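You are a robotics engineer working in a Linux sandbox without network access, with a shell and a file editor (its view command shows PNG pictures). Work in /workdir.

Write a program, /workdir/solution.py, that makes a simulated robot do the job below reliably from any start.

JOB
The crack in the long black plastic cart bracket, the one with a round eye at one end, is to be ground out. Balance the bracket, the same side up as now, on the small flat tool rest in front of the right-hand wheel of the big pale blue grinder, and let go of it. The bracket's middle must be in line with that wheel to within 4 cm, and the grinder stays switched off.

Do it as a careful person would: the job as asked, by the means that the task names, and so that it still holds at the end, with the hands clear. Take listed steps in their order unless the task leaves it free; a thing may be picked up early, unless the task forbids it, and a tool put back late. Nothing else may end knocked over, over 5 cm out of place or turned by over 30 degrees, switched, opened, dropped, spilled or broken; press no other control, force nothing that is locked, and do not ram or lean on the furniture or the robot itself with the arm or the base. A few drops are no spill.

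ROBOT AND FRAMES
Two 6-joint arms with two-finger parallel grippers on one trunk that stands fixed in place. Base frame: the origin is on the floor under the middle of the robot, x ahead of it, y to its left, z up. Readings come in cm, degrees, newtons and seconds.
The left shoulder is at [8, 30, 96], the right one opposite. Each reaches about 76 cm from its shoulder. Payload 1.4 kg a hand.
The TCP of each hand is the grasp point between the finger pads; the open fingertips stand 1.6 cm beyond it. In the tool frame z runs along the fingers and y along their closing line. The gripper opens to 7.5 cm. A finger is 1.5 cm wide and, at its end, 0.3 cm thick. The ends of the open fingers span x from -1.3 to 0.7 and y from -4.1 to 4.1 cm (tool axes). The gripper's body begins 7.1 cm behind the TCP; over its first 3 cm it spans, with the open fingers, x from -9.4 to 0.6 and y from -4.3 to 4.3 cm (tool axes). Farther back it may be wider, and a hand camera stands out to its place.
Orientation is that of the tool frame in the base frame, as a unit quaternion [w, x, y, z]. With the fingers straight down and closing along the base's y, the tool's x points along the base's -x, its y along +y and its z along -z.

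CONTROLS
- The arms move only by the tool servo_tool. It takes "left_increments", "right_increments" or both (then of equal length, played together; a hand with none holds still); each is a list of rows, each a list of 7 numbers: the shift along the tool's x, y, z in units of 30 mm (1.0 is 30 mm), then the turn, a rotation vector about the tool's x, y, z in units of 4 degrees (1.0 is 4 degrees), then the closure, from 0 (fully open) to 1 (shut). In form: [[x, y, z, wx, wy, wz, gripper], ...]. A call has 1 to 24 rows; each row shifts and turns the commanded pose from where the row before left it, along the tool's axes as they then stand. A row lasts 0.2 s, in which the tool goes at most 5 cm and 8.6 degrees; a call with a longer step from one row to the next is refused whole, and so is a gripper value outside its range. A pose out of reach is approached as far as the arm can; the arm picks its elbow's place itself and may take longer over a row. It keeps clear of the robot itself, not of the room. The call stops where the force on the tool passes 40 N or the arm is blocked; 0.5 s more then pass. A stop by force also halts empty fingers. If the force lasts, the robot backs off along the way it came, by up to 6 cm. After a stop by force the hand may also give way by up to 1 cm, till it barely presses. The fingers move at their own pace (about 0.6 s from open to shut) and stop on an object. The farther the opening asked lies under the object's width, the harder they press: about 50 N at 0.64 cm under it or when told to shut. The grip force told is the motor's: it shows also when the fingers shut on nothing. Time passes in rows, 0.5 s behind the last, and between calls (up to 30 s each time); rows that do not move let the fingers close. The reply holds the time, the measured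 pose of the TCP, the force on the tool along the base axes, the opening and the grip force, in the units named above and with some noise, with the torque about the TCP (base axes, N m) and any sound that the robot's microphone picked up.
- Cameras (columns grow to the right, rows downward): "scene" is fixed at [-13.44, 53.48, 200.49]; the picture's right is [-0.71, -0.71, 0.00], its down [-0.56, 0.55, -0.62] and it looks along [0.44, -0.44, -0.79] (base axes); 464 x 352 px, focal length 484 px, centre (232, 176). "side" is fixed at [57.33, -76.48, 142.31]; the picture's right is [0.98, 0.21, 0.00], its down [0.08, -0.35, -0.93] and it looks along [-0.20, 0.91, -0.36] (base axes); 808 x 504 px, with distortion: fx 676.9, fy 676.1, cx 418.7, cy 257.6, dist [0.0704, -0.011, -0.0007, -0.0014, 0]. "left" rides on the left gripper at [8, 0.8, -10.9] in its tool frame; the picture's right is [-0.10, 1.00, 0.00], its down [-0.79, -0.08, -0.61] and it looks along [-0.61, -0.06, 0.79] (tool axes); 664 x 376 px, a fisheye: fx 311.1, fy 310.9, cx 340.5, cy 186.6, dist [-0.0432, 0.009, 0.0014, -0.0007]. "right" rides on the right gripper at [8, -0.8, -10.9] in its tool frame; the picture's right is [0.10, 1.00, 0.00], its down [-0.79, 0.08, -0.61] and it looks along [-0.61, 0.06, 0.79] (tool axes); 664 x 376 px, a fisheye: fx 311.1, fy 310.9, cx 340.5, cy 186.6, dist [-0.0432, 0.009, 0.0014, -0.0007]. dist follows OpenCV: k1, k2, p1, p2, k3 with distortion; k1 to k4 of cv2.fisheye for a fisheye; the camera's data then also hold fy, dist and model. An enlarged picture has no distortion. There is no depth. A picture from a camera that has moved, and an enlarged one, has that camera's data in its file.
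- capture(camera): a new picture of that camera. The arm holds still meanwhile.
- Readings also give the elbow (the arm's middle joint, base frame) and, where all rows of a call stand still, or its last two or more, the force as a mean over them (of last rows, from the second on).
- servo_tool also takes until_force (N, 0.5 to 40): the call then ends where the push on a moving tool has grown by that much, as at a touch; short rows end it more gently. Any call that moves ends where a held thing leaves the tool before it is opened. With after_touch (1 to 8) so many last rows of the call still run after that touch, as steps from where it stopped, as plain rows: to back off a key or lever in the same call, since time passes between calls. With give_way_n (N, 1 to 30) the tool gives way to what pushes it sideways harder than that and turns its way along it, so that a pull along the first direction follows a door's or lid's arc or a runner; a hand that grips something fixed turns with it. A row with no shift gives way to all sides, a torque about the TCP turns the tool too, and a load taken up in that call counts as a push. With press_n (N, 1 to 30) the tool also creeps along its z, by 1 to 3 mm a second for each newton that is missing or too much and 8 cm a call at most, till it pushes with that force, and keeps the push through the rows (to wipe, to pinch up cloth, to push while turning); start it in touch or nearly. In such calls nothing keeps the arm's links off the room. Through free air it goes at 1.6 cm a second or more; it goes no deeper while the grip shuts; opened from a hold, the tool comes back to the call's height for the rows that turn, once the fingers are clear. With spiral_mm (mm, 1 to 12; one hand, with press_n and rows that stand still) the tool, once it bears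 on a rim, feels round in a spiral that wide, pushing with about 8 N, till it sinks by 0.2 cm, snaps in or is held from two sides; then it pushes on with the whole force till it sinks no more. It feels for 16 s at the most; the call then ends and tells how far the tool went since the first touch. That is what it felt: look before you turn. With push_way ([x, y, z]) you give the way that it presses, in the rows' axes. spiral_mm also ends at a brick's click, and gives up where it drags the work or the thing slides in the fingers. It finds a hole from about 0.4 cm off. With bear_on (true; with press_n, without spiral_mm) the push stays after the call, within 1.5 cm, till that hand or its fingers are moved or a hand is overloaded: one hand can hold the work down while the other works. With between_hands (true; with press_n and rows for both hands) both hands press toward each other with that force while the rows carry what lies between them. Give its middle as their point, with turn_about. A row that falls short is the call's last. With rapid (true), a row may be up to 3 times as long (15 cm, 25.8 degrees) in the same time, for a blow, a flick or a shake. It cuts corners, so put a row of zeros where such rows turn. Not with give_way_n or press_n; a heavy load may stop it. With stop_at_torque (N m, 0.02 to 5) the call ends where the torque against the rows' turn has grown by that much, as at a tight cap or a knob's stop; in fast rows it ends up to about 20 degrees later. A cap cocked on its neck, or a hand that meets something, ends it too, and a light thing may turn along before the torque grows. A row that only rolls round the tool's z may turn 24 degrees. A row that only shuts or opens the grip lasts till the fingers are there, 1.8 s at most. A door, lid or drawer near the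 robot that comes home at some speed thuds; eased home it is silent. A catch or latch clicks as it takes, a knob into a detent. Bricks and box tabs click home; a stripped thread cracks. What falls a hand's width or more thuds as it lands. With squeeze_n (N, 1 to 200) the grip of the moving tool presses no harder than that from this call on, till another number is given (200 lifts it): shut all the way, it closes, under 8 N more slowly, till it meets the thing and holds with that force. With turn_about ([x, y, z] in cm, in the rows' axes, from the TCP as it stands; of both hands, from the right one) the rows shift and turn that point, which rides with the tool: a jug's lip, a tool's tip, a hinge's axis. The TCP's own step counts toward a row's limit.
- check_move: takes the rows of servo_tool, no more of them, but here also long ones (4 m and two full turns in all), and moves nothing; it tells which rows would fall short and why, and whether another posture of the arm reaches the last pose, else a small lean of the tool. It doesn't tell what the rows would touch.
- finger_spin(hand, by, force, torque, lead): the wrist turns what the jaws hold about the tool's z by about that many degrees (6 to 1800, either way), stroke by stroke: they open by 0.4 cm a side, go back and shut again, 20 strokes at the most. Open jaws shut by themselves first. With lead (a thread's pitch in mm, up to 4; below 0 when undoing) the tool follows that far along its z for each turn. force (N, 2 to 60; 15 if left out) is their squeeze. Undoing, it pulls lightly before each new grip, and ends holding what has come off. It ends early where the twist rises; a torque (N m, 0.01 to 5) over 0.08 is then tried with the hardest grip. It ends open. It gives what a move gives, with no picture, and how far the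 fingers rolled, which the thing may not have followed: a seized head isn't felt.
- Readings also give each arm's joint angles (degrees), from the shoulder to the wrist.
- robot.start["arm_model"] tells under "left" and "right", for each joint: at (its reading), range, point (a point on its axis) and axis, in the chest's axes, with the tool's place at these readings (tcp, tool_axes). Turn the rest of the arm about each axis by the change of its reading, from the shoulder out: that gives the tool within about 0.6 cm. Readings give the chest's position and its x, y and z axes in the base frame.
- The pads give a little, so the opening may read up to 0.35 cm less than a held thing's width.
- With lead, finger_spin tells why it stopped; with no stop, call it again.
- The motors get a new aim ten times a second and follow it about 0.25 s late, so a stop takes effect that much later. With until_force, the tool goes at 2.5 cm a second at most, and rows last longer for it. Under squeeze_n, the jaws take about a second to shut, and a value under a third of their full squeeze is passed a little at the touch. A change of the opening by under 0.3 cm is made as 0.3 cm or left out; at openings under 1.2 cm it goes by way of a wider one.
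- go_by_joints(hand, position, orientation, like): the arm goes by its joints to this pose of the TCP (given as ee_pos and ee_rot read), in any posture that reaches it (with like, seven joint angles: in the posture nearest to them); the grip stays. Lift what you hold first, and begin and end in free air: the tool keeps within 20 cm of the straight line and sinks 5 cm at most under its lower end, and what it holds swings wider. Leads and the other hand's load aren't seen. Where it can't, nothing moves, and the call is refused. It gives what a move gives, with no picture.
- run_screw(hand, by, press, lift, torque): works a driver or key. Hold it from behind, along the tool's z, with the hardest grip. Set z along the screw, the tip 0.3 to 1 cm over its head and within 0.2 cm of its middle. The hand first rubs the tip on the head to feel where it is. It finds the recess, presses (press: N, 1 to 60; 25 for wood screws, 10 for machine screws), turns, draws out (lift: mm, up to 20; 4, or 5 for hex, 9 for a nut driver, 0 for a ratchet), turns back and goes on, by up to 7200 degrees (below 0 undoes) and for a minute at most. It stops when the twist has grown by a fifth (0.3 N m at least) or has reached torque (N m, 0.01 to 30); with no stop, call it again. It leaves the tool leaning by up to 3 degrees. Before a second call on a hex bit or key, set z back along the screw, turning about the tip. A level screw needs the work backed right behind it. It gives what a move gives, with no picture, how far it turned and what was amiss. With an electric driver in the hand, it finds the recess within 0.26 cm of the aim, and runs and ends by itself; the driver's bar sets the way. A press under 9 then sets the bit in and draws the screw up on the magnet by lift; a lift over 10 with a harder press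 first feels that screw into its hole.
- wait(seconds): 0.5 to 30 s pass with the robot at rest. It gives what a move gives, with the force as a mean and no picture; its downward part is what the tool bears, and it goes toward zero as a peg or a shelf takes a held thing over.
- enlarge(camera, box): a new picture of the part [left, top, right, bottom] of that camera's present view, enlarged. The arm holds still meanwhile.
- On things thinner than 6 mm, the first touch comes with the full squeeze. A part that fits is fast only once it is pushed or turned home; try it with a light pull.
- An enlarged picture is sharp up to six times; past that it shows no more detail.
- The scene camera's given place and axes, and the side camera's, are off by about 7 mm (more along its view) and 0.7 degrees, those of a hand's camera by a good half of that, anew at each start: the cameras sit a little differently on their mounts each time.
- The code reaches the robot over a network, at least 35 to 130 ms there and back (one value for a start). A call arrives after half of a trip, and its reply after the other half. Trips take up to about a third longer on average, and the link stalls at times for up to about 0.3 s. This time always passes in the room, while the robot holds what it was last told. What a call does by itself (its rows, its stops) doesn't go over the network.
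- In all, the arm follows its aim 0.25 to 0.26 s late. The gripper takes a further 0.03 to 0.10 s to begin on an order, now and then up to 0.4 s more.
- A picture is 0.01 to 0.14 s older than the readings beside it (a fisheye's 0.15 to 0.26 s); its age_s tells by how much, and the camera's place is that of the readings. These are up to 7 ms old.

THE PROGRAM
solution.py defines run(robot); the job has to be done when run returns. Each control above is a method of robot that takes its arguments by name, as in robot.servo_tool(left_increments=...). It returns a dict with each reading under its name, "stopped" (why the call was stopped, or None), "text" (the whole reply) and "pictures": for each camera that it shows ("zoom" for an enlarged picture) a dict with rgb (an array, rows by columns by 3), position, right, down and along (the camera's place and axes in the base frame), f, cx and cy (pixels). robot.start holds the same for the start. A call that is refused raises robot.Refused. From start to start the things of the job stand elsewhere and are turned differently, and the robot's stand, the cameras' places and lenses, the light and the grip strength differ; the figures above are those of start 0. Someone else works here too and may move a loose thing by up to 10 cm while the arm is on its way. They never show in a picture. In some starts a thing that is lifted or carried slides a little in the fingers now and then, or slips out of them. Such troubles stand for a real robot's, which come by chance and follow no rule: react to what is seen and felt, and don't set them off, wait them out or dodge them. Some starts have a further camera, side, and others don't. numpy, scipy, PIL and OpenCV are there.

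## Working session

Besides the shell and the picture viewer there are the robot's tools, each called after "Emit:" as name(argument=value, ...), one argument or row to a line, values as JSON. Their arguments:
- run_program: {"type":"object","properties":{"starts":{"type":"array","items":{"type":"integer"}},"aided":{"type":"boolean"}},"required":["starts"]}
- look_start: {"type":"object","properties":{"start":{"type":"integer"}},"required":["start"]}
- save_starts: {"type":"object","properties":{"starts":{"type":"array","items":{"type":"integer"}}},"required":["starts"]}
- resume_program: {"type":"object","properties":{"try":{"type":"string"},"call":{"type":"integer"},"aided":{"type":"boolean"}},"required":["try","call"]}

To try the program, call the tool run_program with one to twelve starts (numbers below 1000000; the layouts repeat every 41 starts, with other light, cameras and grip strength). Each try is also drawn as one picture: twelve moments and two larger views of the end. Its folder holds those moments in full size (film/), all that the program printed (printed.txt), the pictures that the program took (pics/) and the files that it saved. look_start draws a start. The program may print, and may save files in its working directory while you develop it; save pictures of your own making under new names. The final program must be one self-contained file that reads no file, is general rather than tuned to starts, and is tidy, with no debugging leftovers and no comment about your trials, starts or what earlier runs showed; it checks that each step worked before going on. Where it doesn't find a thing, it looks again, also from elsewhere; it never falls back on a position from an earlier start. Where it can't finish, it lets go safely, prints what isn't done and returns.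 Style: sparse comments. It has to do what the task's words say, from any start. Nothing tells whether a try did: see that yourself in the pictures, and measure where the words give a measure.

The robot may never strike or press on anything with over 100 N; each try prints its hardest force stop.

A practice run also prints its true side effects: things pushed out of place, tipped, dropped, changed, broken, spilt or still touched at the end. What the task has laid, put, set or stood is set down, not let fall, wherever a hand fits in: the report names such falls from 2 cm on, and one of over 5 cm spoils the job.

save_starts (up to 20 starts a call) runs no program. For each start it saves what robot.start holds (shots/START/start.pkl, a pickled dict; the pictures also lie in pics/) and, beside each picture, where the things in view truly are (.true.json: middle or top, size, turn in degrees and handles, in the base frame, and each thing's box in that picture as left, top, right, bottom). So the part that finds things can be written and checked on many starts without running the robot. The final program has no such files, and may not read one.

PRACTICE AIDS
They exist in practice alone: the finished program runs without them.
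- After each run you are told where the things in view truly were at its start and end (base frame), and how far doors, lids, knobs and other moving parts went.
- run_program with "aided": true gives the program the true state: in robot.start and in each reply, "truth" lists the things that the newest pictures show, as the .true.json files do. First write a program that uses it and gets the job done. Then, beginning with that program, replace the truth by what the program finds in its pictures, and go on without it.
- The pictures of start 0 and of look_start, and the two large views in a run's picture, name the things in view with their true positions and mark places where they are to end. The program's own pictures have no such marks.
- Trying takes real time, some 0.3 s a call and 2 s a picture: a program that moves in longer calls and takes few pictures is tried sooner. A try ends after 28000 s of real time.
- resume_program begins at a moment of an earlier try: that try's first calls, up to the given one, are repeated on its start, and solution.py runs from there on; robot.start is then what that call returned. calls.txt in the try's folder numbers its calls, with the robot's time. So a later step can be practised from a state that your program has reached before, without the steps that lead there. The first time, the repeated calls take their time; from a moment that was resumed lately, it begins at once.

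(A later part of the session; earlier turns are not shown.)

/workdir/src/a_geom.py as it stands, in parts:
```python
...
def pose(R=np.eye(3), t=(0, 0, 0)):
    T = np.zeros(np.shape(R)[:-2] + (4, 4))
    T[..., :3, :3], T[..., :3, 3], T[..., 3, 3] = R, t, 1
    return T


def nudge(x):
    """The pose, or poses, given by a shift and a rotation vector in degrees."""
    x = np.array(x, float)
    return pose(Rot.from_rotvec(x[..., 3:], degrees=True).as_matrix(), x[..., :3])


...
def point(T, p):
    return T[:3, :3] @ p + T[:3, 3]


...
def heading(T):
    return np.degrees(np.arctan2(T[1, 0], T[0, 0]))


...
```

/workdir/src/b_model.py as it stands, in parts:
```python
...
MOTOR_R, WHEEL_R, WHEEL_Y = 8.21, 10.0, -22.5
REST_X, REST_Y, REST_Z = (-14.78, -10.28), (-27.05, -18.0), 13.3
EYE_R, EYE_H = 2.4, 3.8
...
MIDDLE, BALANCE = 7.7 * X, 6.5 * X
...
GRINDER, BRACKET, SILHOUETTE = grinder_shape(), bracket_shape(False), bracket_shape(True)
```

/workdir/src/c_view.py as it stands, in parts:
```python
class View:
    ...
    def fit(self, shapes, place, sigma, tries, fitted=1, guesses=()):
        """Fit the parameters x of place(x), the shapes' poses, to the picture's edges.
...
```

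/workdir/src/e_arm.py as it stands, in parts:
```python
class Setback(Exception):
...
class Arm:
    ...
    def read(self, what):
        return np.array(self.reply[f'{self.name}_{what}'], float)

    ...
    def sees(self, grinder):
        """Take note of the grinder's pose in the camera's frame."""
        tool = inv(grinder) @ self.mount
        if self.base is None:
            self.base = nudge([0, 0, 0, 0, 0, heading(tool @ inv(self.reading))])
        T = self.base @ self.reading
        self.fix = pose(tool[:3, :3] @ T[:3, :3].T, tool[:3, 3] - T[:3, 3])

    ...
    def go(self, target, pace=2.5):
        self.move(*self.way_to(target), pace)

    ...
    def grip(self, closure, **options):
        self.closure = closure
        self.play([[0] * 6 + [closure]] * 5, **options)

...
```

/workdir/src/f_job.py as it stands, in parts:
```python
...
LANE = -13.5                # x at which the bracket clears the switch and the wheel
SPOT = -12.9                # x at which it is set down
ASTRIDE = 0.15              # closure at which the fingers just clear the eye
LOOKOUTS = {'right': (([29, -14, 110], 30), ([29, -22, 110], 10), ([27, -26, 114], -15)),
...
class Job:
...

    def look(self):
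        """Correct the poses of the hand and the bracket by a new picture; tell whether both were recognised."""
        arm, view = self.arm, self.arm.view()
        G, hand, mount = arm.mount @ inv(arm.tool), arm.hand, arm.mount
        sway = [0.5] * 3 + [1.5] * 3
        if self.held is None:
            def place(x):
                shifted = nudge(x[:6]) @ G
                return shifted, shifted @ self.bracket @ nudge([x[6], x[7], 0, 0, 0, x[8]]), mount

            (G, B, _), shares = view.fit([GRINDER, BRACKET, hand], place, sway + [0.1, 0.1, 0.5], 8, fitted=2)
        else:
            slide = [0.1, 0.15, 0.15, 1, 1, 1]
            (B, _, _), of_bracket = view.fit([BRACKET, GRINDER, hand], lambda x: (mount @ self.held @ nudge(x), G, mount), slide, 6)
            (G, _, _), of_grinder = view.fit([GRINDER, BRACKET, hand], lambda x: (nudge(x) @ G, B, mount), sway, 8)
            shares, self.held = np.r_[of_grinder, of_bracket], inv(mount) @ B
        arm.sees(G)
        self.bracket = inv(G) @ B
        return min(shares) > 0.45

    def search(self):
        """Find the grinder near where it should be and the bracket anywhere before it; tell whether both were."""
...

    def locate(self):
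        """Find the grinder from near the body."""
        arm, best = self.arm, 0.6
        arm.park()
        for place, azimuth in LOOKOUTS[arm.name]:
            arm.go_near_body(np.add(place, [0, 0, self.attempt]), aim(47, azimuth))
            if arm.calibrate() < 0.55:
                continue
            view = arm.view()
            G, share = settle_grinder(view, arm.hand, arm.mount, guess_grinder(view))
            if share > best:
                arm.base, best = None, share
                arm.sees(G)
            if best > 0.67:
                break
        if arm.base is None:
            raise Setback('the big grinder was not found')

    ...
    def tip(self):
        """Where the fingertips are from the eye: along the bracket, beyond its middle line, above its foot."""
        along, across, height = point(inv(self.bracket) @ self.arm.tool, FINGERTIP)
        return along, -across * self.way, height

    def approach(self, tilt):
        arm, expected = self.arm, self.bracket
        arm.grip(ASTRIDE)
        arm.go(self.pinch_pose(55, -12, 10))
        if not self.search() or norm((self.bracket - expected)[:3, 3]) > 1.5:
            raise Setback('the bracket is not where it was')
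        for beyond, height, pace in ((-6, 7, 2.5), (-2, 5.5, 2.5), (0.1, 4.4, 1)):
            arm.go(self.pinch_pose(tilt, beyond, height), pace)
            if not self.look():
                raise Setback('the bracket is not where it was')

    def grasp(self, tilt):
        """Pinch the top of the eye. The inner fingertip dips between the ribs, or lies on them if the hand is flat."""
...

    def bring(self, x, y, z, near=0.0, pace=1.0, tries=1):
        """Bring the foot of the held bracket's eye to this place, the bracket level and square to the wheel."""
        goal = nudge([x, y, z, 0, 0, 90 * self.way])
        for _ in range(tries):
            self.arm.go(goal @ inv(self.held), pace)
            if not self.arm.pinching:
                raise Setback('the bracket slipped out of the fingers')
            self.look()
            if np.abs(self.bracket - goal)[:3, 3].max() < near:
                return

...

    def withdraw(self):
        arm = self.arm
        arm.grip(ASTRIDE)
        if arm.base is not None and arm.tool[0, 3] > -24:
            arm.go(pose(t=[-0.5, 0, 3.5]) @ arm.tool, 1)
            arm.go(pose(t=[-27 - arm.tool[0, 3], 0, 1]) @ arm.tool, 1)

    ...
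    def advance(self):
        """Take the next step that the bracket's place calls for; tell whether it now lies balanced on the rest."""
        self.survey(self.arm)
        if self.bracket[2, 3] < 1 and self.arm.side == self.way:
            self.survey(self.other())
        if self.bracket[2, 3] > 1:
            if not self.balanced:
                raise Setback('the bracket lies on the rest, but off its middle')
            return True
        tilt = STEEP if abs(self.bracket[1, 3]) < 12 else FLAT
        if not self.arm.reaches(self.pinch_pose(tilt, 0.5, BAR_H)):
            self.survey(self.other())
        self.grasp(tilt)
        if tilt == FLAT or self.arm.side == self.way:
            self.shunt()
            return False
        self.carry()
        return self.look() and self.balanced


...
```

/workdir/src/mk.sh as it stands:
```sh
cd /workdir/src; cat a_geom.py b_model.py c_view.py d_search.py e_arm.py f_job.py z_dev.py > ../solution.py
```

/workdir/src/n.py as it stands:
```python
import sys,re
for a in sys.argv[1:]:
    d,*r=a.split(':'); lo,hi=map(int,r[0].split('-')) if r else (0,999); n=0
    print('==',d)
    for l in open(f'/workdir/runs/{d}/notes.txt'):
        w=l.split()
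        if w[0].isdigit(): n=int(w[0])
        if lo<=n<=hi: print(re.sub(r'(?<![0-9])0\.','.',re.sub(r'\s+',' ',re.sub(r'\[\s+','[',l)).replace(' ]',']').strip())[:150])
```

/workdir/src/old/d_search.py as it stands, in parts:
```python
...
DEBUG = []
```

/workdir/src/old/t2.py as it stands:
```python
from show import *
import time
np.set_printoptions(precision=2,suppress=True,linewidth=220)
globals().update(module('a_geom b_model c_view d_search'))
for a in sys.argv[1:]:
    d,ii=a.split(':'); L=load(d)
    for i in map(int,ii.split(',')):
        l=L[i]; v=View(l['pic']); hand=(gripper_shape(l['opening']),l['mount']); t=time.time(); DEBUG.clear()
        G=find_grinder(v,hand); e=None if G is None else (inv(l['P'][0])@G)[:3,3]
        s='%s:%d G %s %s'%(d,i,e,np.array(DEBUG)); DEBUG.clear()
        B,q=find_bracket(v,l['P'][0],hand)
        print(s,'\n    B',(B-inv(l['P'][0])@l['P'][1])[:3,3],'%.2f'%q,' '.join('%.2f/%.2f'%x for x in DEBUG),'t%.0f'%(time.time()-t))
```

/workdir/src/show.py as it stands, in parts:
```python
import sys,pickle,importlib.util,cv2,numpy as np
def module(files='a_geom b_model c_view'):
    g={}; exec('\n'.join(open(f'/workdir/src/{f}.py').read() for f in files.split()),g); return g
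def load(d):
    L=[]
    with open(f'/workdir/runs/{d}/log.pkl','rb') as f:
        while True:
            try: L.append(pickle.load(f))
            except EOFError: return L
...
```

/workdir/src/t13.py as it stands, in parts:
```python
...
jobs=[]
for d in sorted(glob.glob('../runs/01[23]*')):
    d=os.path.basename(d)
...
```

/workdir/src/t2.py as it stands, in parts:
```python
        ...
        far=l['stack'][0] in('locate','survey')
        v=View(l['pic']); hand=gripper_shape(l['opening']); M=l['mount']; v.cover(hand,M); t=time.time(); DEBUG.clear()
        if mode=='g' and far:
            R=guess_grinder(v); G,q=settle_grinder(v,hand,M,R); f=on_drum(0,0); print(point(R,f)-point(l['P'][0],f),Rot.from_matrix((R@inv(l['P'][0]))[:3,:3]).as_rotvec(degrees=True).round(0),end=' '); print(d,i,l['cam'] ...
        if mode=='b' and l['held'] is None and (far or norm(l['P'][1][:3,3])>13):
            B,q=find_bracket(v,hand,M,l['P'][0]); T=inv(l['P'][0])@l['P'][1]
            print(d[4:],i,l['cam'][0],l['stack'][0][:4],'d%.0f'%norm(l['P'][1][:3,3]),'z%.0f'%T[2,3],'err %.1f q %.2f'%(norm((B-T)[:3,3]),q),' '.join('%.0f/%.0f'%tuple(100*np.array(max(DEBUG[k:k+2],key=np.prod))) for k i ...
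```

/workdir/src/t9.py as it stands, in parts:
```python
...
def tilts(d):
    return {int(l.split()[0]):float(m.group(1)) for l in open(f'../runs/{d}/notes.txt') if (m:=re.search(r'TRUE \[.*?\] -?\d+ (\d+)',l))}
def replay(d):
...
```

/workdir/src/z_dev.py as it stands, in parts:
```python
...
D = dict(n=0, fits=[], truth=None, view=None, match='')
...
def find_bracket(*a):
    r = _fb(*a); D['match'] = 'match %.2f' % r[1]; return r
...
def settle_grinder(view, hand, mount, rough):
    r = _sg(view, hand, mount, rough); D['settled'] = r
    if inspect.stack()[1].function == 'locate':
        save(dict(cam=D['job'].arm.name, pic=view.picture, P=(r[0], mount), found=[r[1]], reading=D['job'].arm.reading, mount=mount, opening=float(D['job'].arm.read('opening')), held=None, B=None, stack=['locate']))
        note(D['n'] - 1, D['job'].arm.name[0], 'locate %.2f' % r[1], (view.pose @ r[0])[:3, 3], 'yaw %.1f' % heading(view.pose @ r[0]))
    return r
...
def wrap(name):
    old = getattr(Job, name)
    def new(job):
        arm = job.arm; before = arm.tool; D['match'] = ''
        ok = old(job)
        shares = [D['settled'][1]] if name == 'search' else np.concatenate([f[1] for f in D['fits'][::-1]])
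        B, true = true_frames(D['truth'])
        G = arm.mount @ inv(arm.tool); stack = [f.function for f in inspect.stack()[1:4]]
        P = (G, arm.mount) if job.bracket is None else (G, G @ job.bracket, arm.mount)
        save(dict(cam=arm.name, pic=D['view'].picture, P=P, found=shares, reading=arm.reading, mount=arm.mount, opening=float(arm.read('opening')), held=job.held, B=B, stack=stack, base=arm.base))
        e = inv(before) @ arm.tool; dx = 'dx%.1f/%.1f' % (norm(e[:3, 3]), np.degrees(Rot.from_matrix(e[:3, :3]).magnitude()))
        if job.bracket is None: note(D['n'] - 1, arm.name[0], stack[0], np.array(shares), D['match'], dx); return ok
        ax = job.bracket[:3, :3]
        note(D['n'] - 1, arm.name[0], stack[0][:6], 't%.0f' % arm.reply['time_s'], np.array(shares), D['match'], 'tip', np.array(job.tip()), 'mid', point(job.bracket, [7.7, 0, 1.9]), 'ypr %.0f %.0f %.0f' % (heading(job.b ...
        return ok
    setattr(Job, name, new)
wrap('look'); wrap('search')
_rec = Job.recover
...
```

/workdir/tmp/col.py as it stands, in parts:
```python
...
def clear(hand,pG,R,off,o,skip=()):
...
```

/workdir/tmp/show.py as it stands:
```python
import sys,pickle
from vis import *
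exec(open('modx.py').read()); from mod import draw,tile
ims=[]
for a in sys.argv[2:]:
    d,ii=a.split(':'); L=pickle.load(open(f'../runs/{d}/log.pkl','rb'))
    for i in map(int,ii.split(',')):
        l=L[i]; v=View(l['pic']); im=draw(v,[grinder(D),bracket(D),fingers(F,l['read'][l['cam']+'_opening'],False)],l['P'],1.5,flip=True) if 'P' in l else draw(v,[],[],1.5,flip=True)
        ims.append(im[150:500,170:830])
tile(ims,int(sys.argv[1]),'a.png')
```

```bash
cd /workdir/src; python3 - <<'EOF'
from show import *
import glob,os,re
globals().update(module('a_geom b_model'))
np.set_printoptions(precision=2,suppress=True,linewidth=220)
for d in sorted(glob.glob('../runs/01[23]*')):
    d=os.path.basename(d); L=load(d)
    TT={int(l.split()[0]):float(m.group(1)) for l in open(f'../runs/{d}/notes.txt') if (m:=re.search(r'TRUE \[.*?\] -?\d+ (\d+)',l))}
    for i,l in enumerate(L[:-1]):
        if l['held'] is None and L[i+1]['held'] is not None:
            print(d[4:],i,'x%.1f'%point(l['B'],MIDDLE)[0],' | '.join('%.1f %.1f z%.1f t%d'%(*(m['reading']-l['reading'])[[0,2],3],point(m['B'],[7.7,0,1.9])[2]-1.9,TT[j]) for j,m in list(enumerate(L))[i-1:i+6] if m['B'] is not None).replace('0.','.'))
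EOF
sed -n 20,24p ../runs/013_start11/calls.txt | cut -c1-300
```

```text
start15 14 x-13.0 -.0 .0 z.0 t0 | .0 .0 z.0 t0 | -.9 -.0 z.0 t0 | -1.7 .1 z.0 t1 | -2.2 .4 z.0 t0 | -1.7 1.2 z.6 t3 | -1.1 1.9 z1.4 t1
start20 14 x-13.0 .0 -.0 z.0 t0 | .0 .0 z.0 t0 | -.8 .1 z.0 t1 | -1.6 .1 z.1 t2 | -2.0 .3 z.2 t5 | -1.5 1.0 z.8 t5 | -1.0 2.5 z2.4 t1
start23 15 x-13.0 -.0 .0 z.0 t0 | .0 .0 z.0 t0 | -.6 .1 z.0 t0 | -1.3 .2 z.1 t1 | -1.5 .4 z.2 t3 | -.7 1.1 z.7 t6 | .1 2.4 z2.2 t3
start3 13 x-12.3 .0 -.0 z.0 t0 | .0 .0 z.0 t0 | -1.6 .1 z.0 t1 | -1.8 .3 z.1 t1 | -1.8 .3 z.0 t0 | -2.3 2.4 z.0 t0 | -15.1 3.9 z.0 t0
start3 32 x-13.8 -.0 .0 z.0 t0 | .0 .0 z.0 t0 | -.1 .1 z.0 t0 | -.0 .1 z.0 t1 | .3 .6 z.3 t4 | .3 1.0 z.5 t4 | .3 1.9 z1.5 t4
start7 10 x-12.3 .0 -.0 z.0 t0 | .0 .0 z.0 t0 | -.5 .1 z.0 t0 | -1.1 .2 z.1 t2 | -1.3 .8 z.4 t5 | -1.2 .8 z.4 t3 | -.9 1.7 z1.4 t1
start9 13 x-11.6 .0 .0 z.0 t0 | .0 .0 z.0 t0 | -1.4 .1 z.0 t0 | -2.3 .1 z.1 t2 | -2.0 .4 z.2 t3 | -1.5 .2 z.1 t2 | -1.4 .5 z.0 t0
start9 32 x-13.4 -.1 .0 z.0 t0 | .0 .0 z.0 t0 | -.0 .0 z.0 t0 | -.1 .2 z.1 t2 | -.4 .8 z.4 t4 | -.4 .9 z.5 t3 | .2 3.2 z.0 t0
start10 8 x-12.4 .0 -.0 z.0 t0 | .0 .0 z.0 t0 | .0 .1 z.0 t1 | -.4 .2 z.0 t0 | -.9 .6 z.3 t2 | -.7 1.0 z.7 t2 | -1.0 1.6 z1.4 t3
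start11 13 x-12.9 -.0 -.0 z.0 t0 | .0 .0 z.0 t0 | .1 .1 z.0 t0 | -.1 .3 z.1 t2 | .2 .3 z.1 t3 | .4 .3 z.1 t3 | .6 .2 z.2 t3
start11 32 x-12.9 -.0 .1 z.0 t0 | .0 .0 z.0 t0 | .0 .1 z.0 t0 | -.4 .3 z.2 t5 | -.6 .5 z.3 t9 | -.4 .7 z.4 t9 | -.5 .8 z.4 t8
start11 104 x-14.7 -.1 .0 z.0 t0 | .0 .0 z.0 t0 | .2 .1 z.0 t0 | .3 .3 z.1 t4 | .1 .9 z.5 t6 | .6 .7 z.4 t6 | 2.7 1.5 z1.2 t5
start12 14 x-12.5 -.0 .0 z.0 t0 | .0 .0 z.0 t0 | -.9 -.0 z.0 t0 | -1.8 .1 z.1 t2 | -2.0 .4 z.2 t4 | -1.8 1.5 z1.0 t5 | -1.1 1.8 z1.6 t4
start2 16 x-13.6 -.1 .0 z.0 t0 | .0 .0 z.0 t0 | -.0 .0 z.0 t0 | -.2 .1 z.0 t1 | -.5 .2 z.1 t2 | -.8 .5 z.2 t4 | -.6 1.1 z.7 t2
start5 16 x-12.1 -.0 .0 z.0 t0 | .0 .0 z.0 t0 | -1.3 .1 z.0 t0 | -1.9 .1 z.0 t1 | -1.5 .3 z.2 t2 | -1.0 .1 z.1 t1 | -2.3 15.4 z.0 t0
start5 33 x-13.2 .0 .0 z.0 t0 | .0 .0 z.0 t0 | -.0 .0 z.0 t0 | -.3 .1 z.0 t1 | -.7 .5 z.3 t5 | -.5 1.0 z.5 t6 | .1 1.7 z1.3 t5
start6 14 x-13.0 .0 .1 z.0 t0 | .0 .0 z.0 t0 | -1.0 .1 z.0 t1 | -1.6 .2 z.1 t3 | -1.4 .4 z.2 t4 | -1.5 .8 z.4 t8 | -.4 2.1 z1.9 t5
20 33.4 s capture
21 34.9 s servo_tool
22 35.0 s capture
23 36.4 s servo_tool
24 36.5 s capture
```

```bash
cd /workdir/src; python3 n.py 013_start5:15-21 012_start3:12-18 012_start9:12-19 012_start9:31-38 | cut -c1-135; cat ../runs/013_start5/printed.txt ../runs/012_start3/printed.txt ../runs/012_start9/printed.txt | cut -c1-200
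```

```text
== 013_start5
15 r grasp t78 [.76 .65] tip [-.1 .46 2.99] mid [-11.77 -5.06 1.9] ypr 89 -0 0 o6.4 TRUE [-12.1 -5.2 1.9] 89 0 dx.1/.4
16 r grasp t82 [.75 .64] tip [-.01 .49 2.98] mid [-11.75 -5.08 1.9] ypr 89 -0 0 o4.7 TRUE [-12.1 -5.2 1.9] 89 0 dx.0/.1
17 r bring t85 [.73 .62] tip [-. .43 2.91] mid [-13.08 -5.6 1.86] ypr 90 -0 -0 o4.7 TRUE [-13.3 -5.6 1.9] 89 0 dx.4/.5
18 r bring t86 [.72 .64] tip [.02 .53 2.97] mid [-13.85 -5.35 1.93] ypr 90 -0 -0 o4.7 TRUE [-13.9 -5.3 1.9] 89 1 dx.2/.9
19 r bring t88 [.75 .67] tip [.01 .51 2.94] mid [-13.46 -2.98 2.04] ypr 90 -1 0 o4.7 TRUE [-13.6 -3.1 2.1] 90 2 dx.2/.6
20 r bring t90 [.75 .64] tip [. .43 2.86] mid [-12.81 -2.5 1.97] ypr 90 -1 -1 o4.7 TRUE [-13.2 -2.6 2.] 90 1 dx.0/.5
21 r survey t110 [.74] match .38 tip [-10.94 -18.94 17.56] mid [-13.17 -2.57 1.9] ypr 89 -0 -0 o7.5 TRUE [-13.2 -2.6 1.9] 90 0 dx.8/1.9
== 012_start3
12 r grasp t29 [.72 .59] tip [.24 .59 3.05] mid [-11.83 -7.63 1.9] ypr 92 -0 -0 o6.4 TRUE [-12.3 -7.9 1.9] 92 0 dx.0/.1
13 r grasp t33 [.75 .6] tip [-.02 .59 3.07] mid [-11.87 -7.53 1.9] ypr 91 -0 -0 o4.7 TRUE [-12.3 -7.7 1.9] 92 0 dx.1/.1
14 r bring t35 [.74 .6] tip [.02 .64 3.05] mid [-13.32 -7.61 1.85] ypr 90 -0 0 o4.7 TRUE [-13.6 -7.6 1.9] 90 1 dx.1/.7
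15 r bring t37 [.75 .64] tip [-.01 .7 3.07] mid [-13.54 -3.25 1.88] ypr 90 -0 -1 o4.7 TRUE [-13.8 -3.3 2.] 90 1 dx.0/.7
16 r set_do t44 [.7 .61] tip [.12 .76 3.22] mid [-13.59 -3.24 1.9] ypr 90 0 0 o6.3 TRUE [-13.8 -3.1 1.9] 90 0 dx.3/.7
17 r withdr t48 [.69 .69] tip [.17 .25 5.24] mid [-13.7 -3.2 1.9] ypr 90 0 -0 o6.3 TRUE [-13.8 -3.1 1.9] 90 0 dx.2/.4
18 r withdr t52 [.69 .75] tip [.99 -12.74 6.29] mid [-13.67 -3.21 1.9] ypr 90 0 -0 o6.3 TRUE [-13.8 -3.1 1.9] 90 0 dx.6/.6
== 012_start9
12 r grasp t29 [.73 .52] tip [.04 .42 3.] mid [-11.34 -8.39 1.9] ypr 88 -0 -0 o6.4 TRUE [-11.6 -8.5 1.9] 88 0 dx.1/.1
13 r grasp t34 [.74 .53] tip [.04 .37 2.96] mid [-11.35 -8.39 1.9] ypr 88 0 -0 o4.7 TRUE [-11.6 -8.5 1.9] 89 0 dx.2/.4
14 r bring t36 [.69 .61] tip [.04 .43 3.01] mid [-12.72 -8.45 1.88] ypr 91 -0 -1 o4.7 TRUE [-13.2 -8.5 1.9] 90 0 dx.6/.9
15 r bring t37 [.7 .64] tip [.05 .53 3.08] mid [-13.69 -8.34 1.89] ypr 90 -0 -0 o4.7 TRUE [-14.1 -8.4 2.] 89 2 dx.1/.4
16 r bring t40 [.72 .66] tip [. .44 3.] mid [-13.82 -3.31 2.06] ypr 90 -1 2 o4.7 TRUE [-14. -3.3 2.1] 90 3 dx.6/1.2
17 r bring t41 [.72 .62] tip [.01 .41 2.97] mid [-13.22 -2.65 1.92] ypr 90 -0 1 o4.7 TRUE [-13.4 -2.7 2.] 90 2 dx.1/.1
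18 r set_do t48 [.71 .67] tip [.14 .48 3.31] mid [-13.21 -2.58 1.9] ypr 90 -0 -0 o6.3 TRUE [-13.4 -2.6 1.9] 90 0 dx.2/.4
19 r withdr t52 [.7 .64] tip [.22 .17 5.79] mid [-13.29 -2.57 1.9] ypr 90 -0 0 o6.3 TRUE [-13.4 -2.6 1.9] 90 0 dx.1/.2
== 012_start9
31 r grasp t80 [.72 .65] tip [.05 .18 2.68] mid [-13.59 -2.8 1.9] ypr 91 0 0 o6.4 TRUE [-13.4 -2.6 1.9] 90 0 dx.1/.2
32 r grasp t84 [.71 .65] tip [.02 .29 2.67] mid [-13.65 -2.81 1.9] ypr 91 0 0 o4.7 TRUE [-13.4 -2.7 1.9] 90 0 dx.0/.1
33 r bring t86 [.72 .6] tip [.03 .22 2.61] mid [-13.28 -2.82 1.9] ypr 90 -0 -1 o4.7 TRUE [-13.3 -2.7 1.9] 89 0 dx.5/1.2
34 r bring t87 [.75 .69] tip [.02 .3 2.6] mid [-13.41 -2.78 1.99] ypr 90 -0 -1 o4.7 TRUE [-13.4 -2.7 2.] 89 2 dx.1/.1
35 r bring t89 [.74 .67] tip [.02 .41 2.81] mid [-13.78 -3.02 2.16] ypr 90 -2 4 o4.7 TRUE [-13.8 -3. 2.3] 89 4 dx.4/1.1
36 r bring t91 [.76 .66] tip [-.01 .44 2.81] mid [-14.11 -3.32 2.2] ypr 92 -2 3 o4.7 TRUE [-13.8 -3.2 2.4] 89 3 dx.3/.9
37 r run t94 [.67 .38] tip [.58 1.22 5.54] mid [-14.21 -3.42 2.21] ypr 92 -2 3 o.0 TRUE [-13.3 -3.1 1.9] 88 0 dx.5/1.1
Setback: the bracket is not where it was
Setback: the bracket is not where it was
The bracket is balanced on the rest.
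the right arm was stopped: stopped in row 5 (right hand): the held thing left the tool; the commanded pose is now the measured one
```

```bash
cd /workdir/src; python3 - <<'EOF'
s=open('f_job.py').read()
i=s.index("    def look(self):"); j=s.index("    def locate(self):")
s=s[:i]+'''    def follow(self, view, slack):
        """Correct the poses of the hand and the bracket by a picture; return the lesser share of their outlines found."""
        arm = self.arm
        G, hand, mount = arm.mount @ inv(arm.tool), arm.hand, arm.mount
        sway = [0.3] * 3 + [1] * 3
        if self.held is None:
            def lying(x):
                shifted = nudge(x[:6]) @ G
                return shifted, shifted @ self.bracket @ nudge([x[6], x[7], 0, 0, 0, x[8]]), mount

            drift = slack * np.array([0.05, 0.05, 0.25])
            (G, B, _), shares = view.fit([GRINDER, SILHOUETTE, hand], lying, [*sway, *drift], 8, fitted=2)
        else:
            def pinched(x):
                return mount @ self.held @ pose(t=PINCH) @ nudge(x) @ pose(t=-PINCH), G, mount

            slide = slack * np.array([0.03, 0.07, 0.07, 2.5, 0.7, 0.7])
            (B, _, _), of_bracket = view.fit([SILHOUETTE, GRINDER, hand], pinched, slide, 8)
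            (G, _, _), of_grinder = view.fit([GRINDER, SILHOUETTE, hand], lambda x: (nudge(x) @ G, B, mount), sway, 8)
            shares, self.held = np.r_[of_grinder, of_bracket], inv(mount) @ B
        arm.sees(G)
        self.bracket = inv(G) @ B
        return min(shares)

    def look(self):
        view = self.arm.view()
        return self.follow(view, 1) > 0.56 or self.follow(view, 4) > 0.48

    def search(self):
        """Find the grinder near where it should be and the bracket anywhere before it; tell whether both were."""
        arm, view = self.arm, self.arm.view()
        G, share = settle_grinder(view, arm.hand, arm.mount, arm.mount @ inv(arm.tool))
        if share < 0.6:
            return False
        arm.sees(G)
        bracket, match = find_bracket(view, arm.hand, arm.mount, G)
        if match < 0.2:
            return False
        self.bracket = bracket
        return self.follow(view, 4) > 0.5

'''+s[j:]
i=s.index("    def bring(self"); j=s.index("    def withdraw(self):")
s=s[:i]+'''    def steer(self, target, pace):
        self.arm.go(target, pace)
        if not self.arm.pinching:
            raise Setback('the bracket slipped out of the fingers')
        self.look()

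    def bring(self, x, y, z, near=0.0, pace=1.0, tries=1):
        """Bring the foot of the held bracket's eye to this place, the bracket level and square to the wheel."""
        goal = nudge([x, y, z, 0, 0, 90 * self.way])
        for _ in range(tries):
            self.steer(goal @ inv(self.held), pace)
            if np.abs(self.bracket - goal)[:3, 3].max() < near:
                return

    def lift_off(self):
        """Take the hand's weight off the bracket, then draw it out from under the switch."""
        x, y, _ = self.bracket[:3, 3]
        for _ in range(5):
            self.steer(pose(t=0.35 * Z) @ self.arm.tool, 0.5)
            if point(self.bracket, BALANCE)[2] > 0.1:
                break
        self.bring(min(x, LANE), y, 0.5, 0.5, 0.5, 4)

    def shunt(self):
        """Move the bracket along the bench to where it can be lifted."""
        self.bring(SPOT, self.shaft, 0.7, 0.8, tries=4)
        self.set_down(self.shaft, 0)

    def carry(self):
        self.bring(LANE, self.bracket[1, 3], 1.5)
        self.bring(LANE, self.shaft, 1.5, 0.7, tries=4)
        _, beyond, height = self.tip()
        if height > EYE_H - 0.55 or beyond < -0.4:
            raise Setback('the bracket slid too far in the fingers to be lifted')
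        self.bring(LANE, self.shaft, REST_Z + 2, 0.6, tries=4)
        y = WHEEL_Y - self.way * (MIDDLE[0] + BALANCE[0]) / 2
        self.bring(LANE, (self.shaft + y) / 2, REST_Z + 2)
        self.bring(LANE, y, REST_Z + 2, 1.0, tries=4)
        self.bring(SPOT, y, REST_Z + 1.2, 0.5, 0.5, 2)
        self.set_down(y, REST_Z)

    def set_down(self, y, surface):
        """Lower the bracket till it is seen to lie on the surface or sinks no more, and let go of it."""
        lowest, stalls = np.inf, 0
        for _ in range(20):
            gap = point(self.bracket, BALANCE)[2] - surface
            lowest, stalls = (gap, 0) if gap < lowest - 0.1 else (lowest, stalls + 1)
            if gap < 0.1 or stalls >= (2 if gap < 0.35 else 4):
                break
            if gap > 0.6 and not stalls:
                self.bring(SPOT, y, self.bracket[2, 3] - np.clip(gap / 2, 0.35, 2), pace=0.5)
            else:
                self.steer(pose(t=-0.35 * Z) @ self.arm.tool, 0.5)
        if gap > 1 or surface and not self.balanced:
            raise Setback('the bracket did not come down where it should')
        for closure in (0.4, 0.33, 0.25, ASTRIDE):
            self.arm.grip(closure)
        self.held = None
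        self.bracket = nudge([*self.bracket[:2, 3], surface, 0, 0, heading(self.bracket)])
        self.withdraw()

'''+s[j:]
s=s.replace("        self.grasp(tilt)\n","        self.grasp(tilt)\n        self.lift_off()\n")
s=s.replace("        return self.look() and self.balanced\n","        return self.follow(self.arm.view(), 6) > 0.6 and self.balanced\n")
s=s.replace("norm((self.bracket - expected)[:3, 3]) > 1.5","norm((self.bracket - expected)[:3, 3]) > 2")
s=s.replace("ASTRIDE = 0.15 ","PINCH = 3.3 * Z             # where the fingers hold the bracket\nASTRIDE = 0.15 ")
open('f_job.py','w').write(s)

s=open('z_dev.py').read()
s=s.replace("""    def new(job):
        arm = job.arm; before = arm.tool; D['match'] = ''
        ok = old(job)
        shares = [D['settled'][1]] if name == 'search' else np.concatenate([f[1] for f in D['fits'][::-1]])
""","""    def new(job, *a):
        if name == 'follow' and inspect.stack()[1].function != 'advance': return old(job, *a)
        arm = job.arm; before = arm.tool; D['match'] = ''
        ok = old(job, *a)
        shares = [D['settled'][1]] if name == 'search' else np.concatenate([f[1] for f in D['fits'][::-1]])
        if name == 'search': D['match'] += ' ' + str(D['fits'][-1][1])
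""")
s=s.replace("stack = [f.function for f in inspect.stack()[1:4]]","stack = [f.function for f in inspect.stack()[1:6] if f.function != 'steer']")
s=s.replace("true, dx, '' if ok","true, dx, 'F%.0f' % arm.read('contact_force')[2], '' if ok")
s=s.replace("wrap('look'); wrap('search')","wrap('look'); wrap('search'); wrap('follow')")
open('z_dev.py','w').write(s)
s=open('t2.py').read()
s=s.replace("; DEBUG.clear()","").replace(",' '.join('%.0f/%.0f'%(100*a,100*b) for a,b in DEBUG))",")").replace("' '.join('%.0f/%.0f'%tuple(100*np.array(max(DEBUG[k:k+2],key=np.prod))) for k in (0,2,4,6)),","")
s=s.replace("print(point(R,f)-point(l['P'][0],f),Rot.from_matrix((R@inv(l['P'][0]))[:3,:3]).as_rotvec(degrees=True).round(0),end=' '); ","").replace("if mode=='g' and far:","if mode=='g' and l['stack'][0]=='locate':")
open('t2.py','w').write(s)
EOF
sh mk.sh; python3 t2.py g '013*'
```

```text
013_start10 0 r locate 0.75 -> 0.76 err 0.2 t2.3
013_start11 0 r locate 0.76 -> 0.77 err 0.5 t2.2
013_start12 0 r locate 0.70 -> 0.72 err 1.1 t2.1
013_start2 0 r locate 0.75 -> 0.77 err 1.1 t1.8
013_start2 2 l locate 0.75 -> 0.77 err 0.1 t2.3
013_start5 0 r locate 0.74 -> 0.78 err 1.2 t2.1
013_start6 0 r locate 0.75 -> 0.77 err 0.6 t2.1
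013_start6 2 l locate 0.74 -> 0.74 err 0.2 t2.1
```

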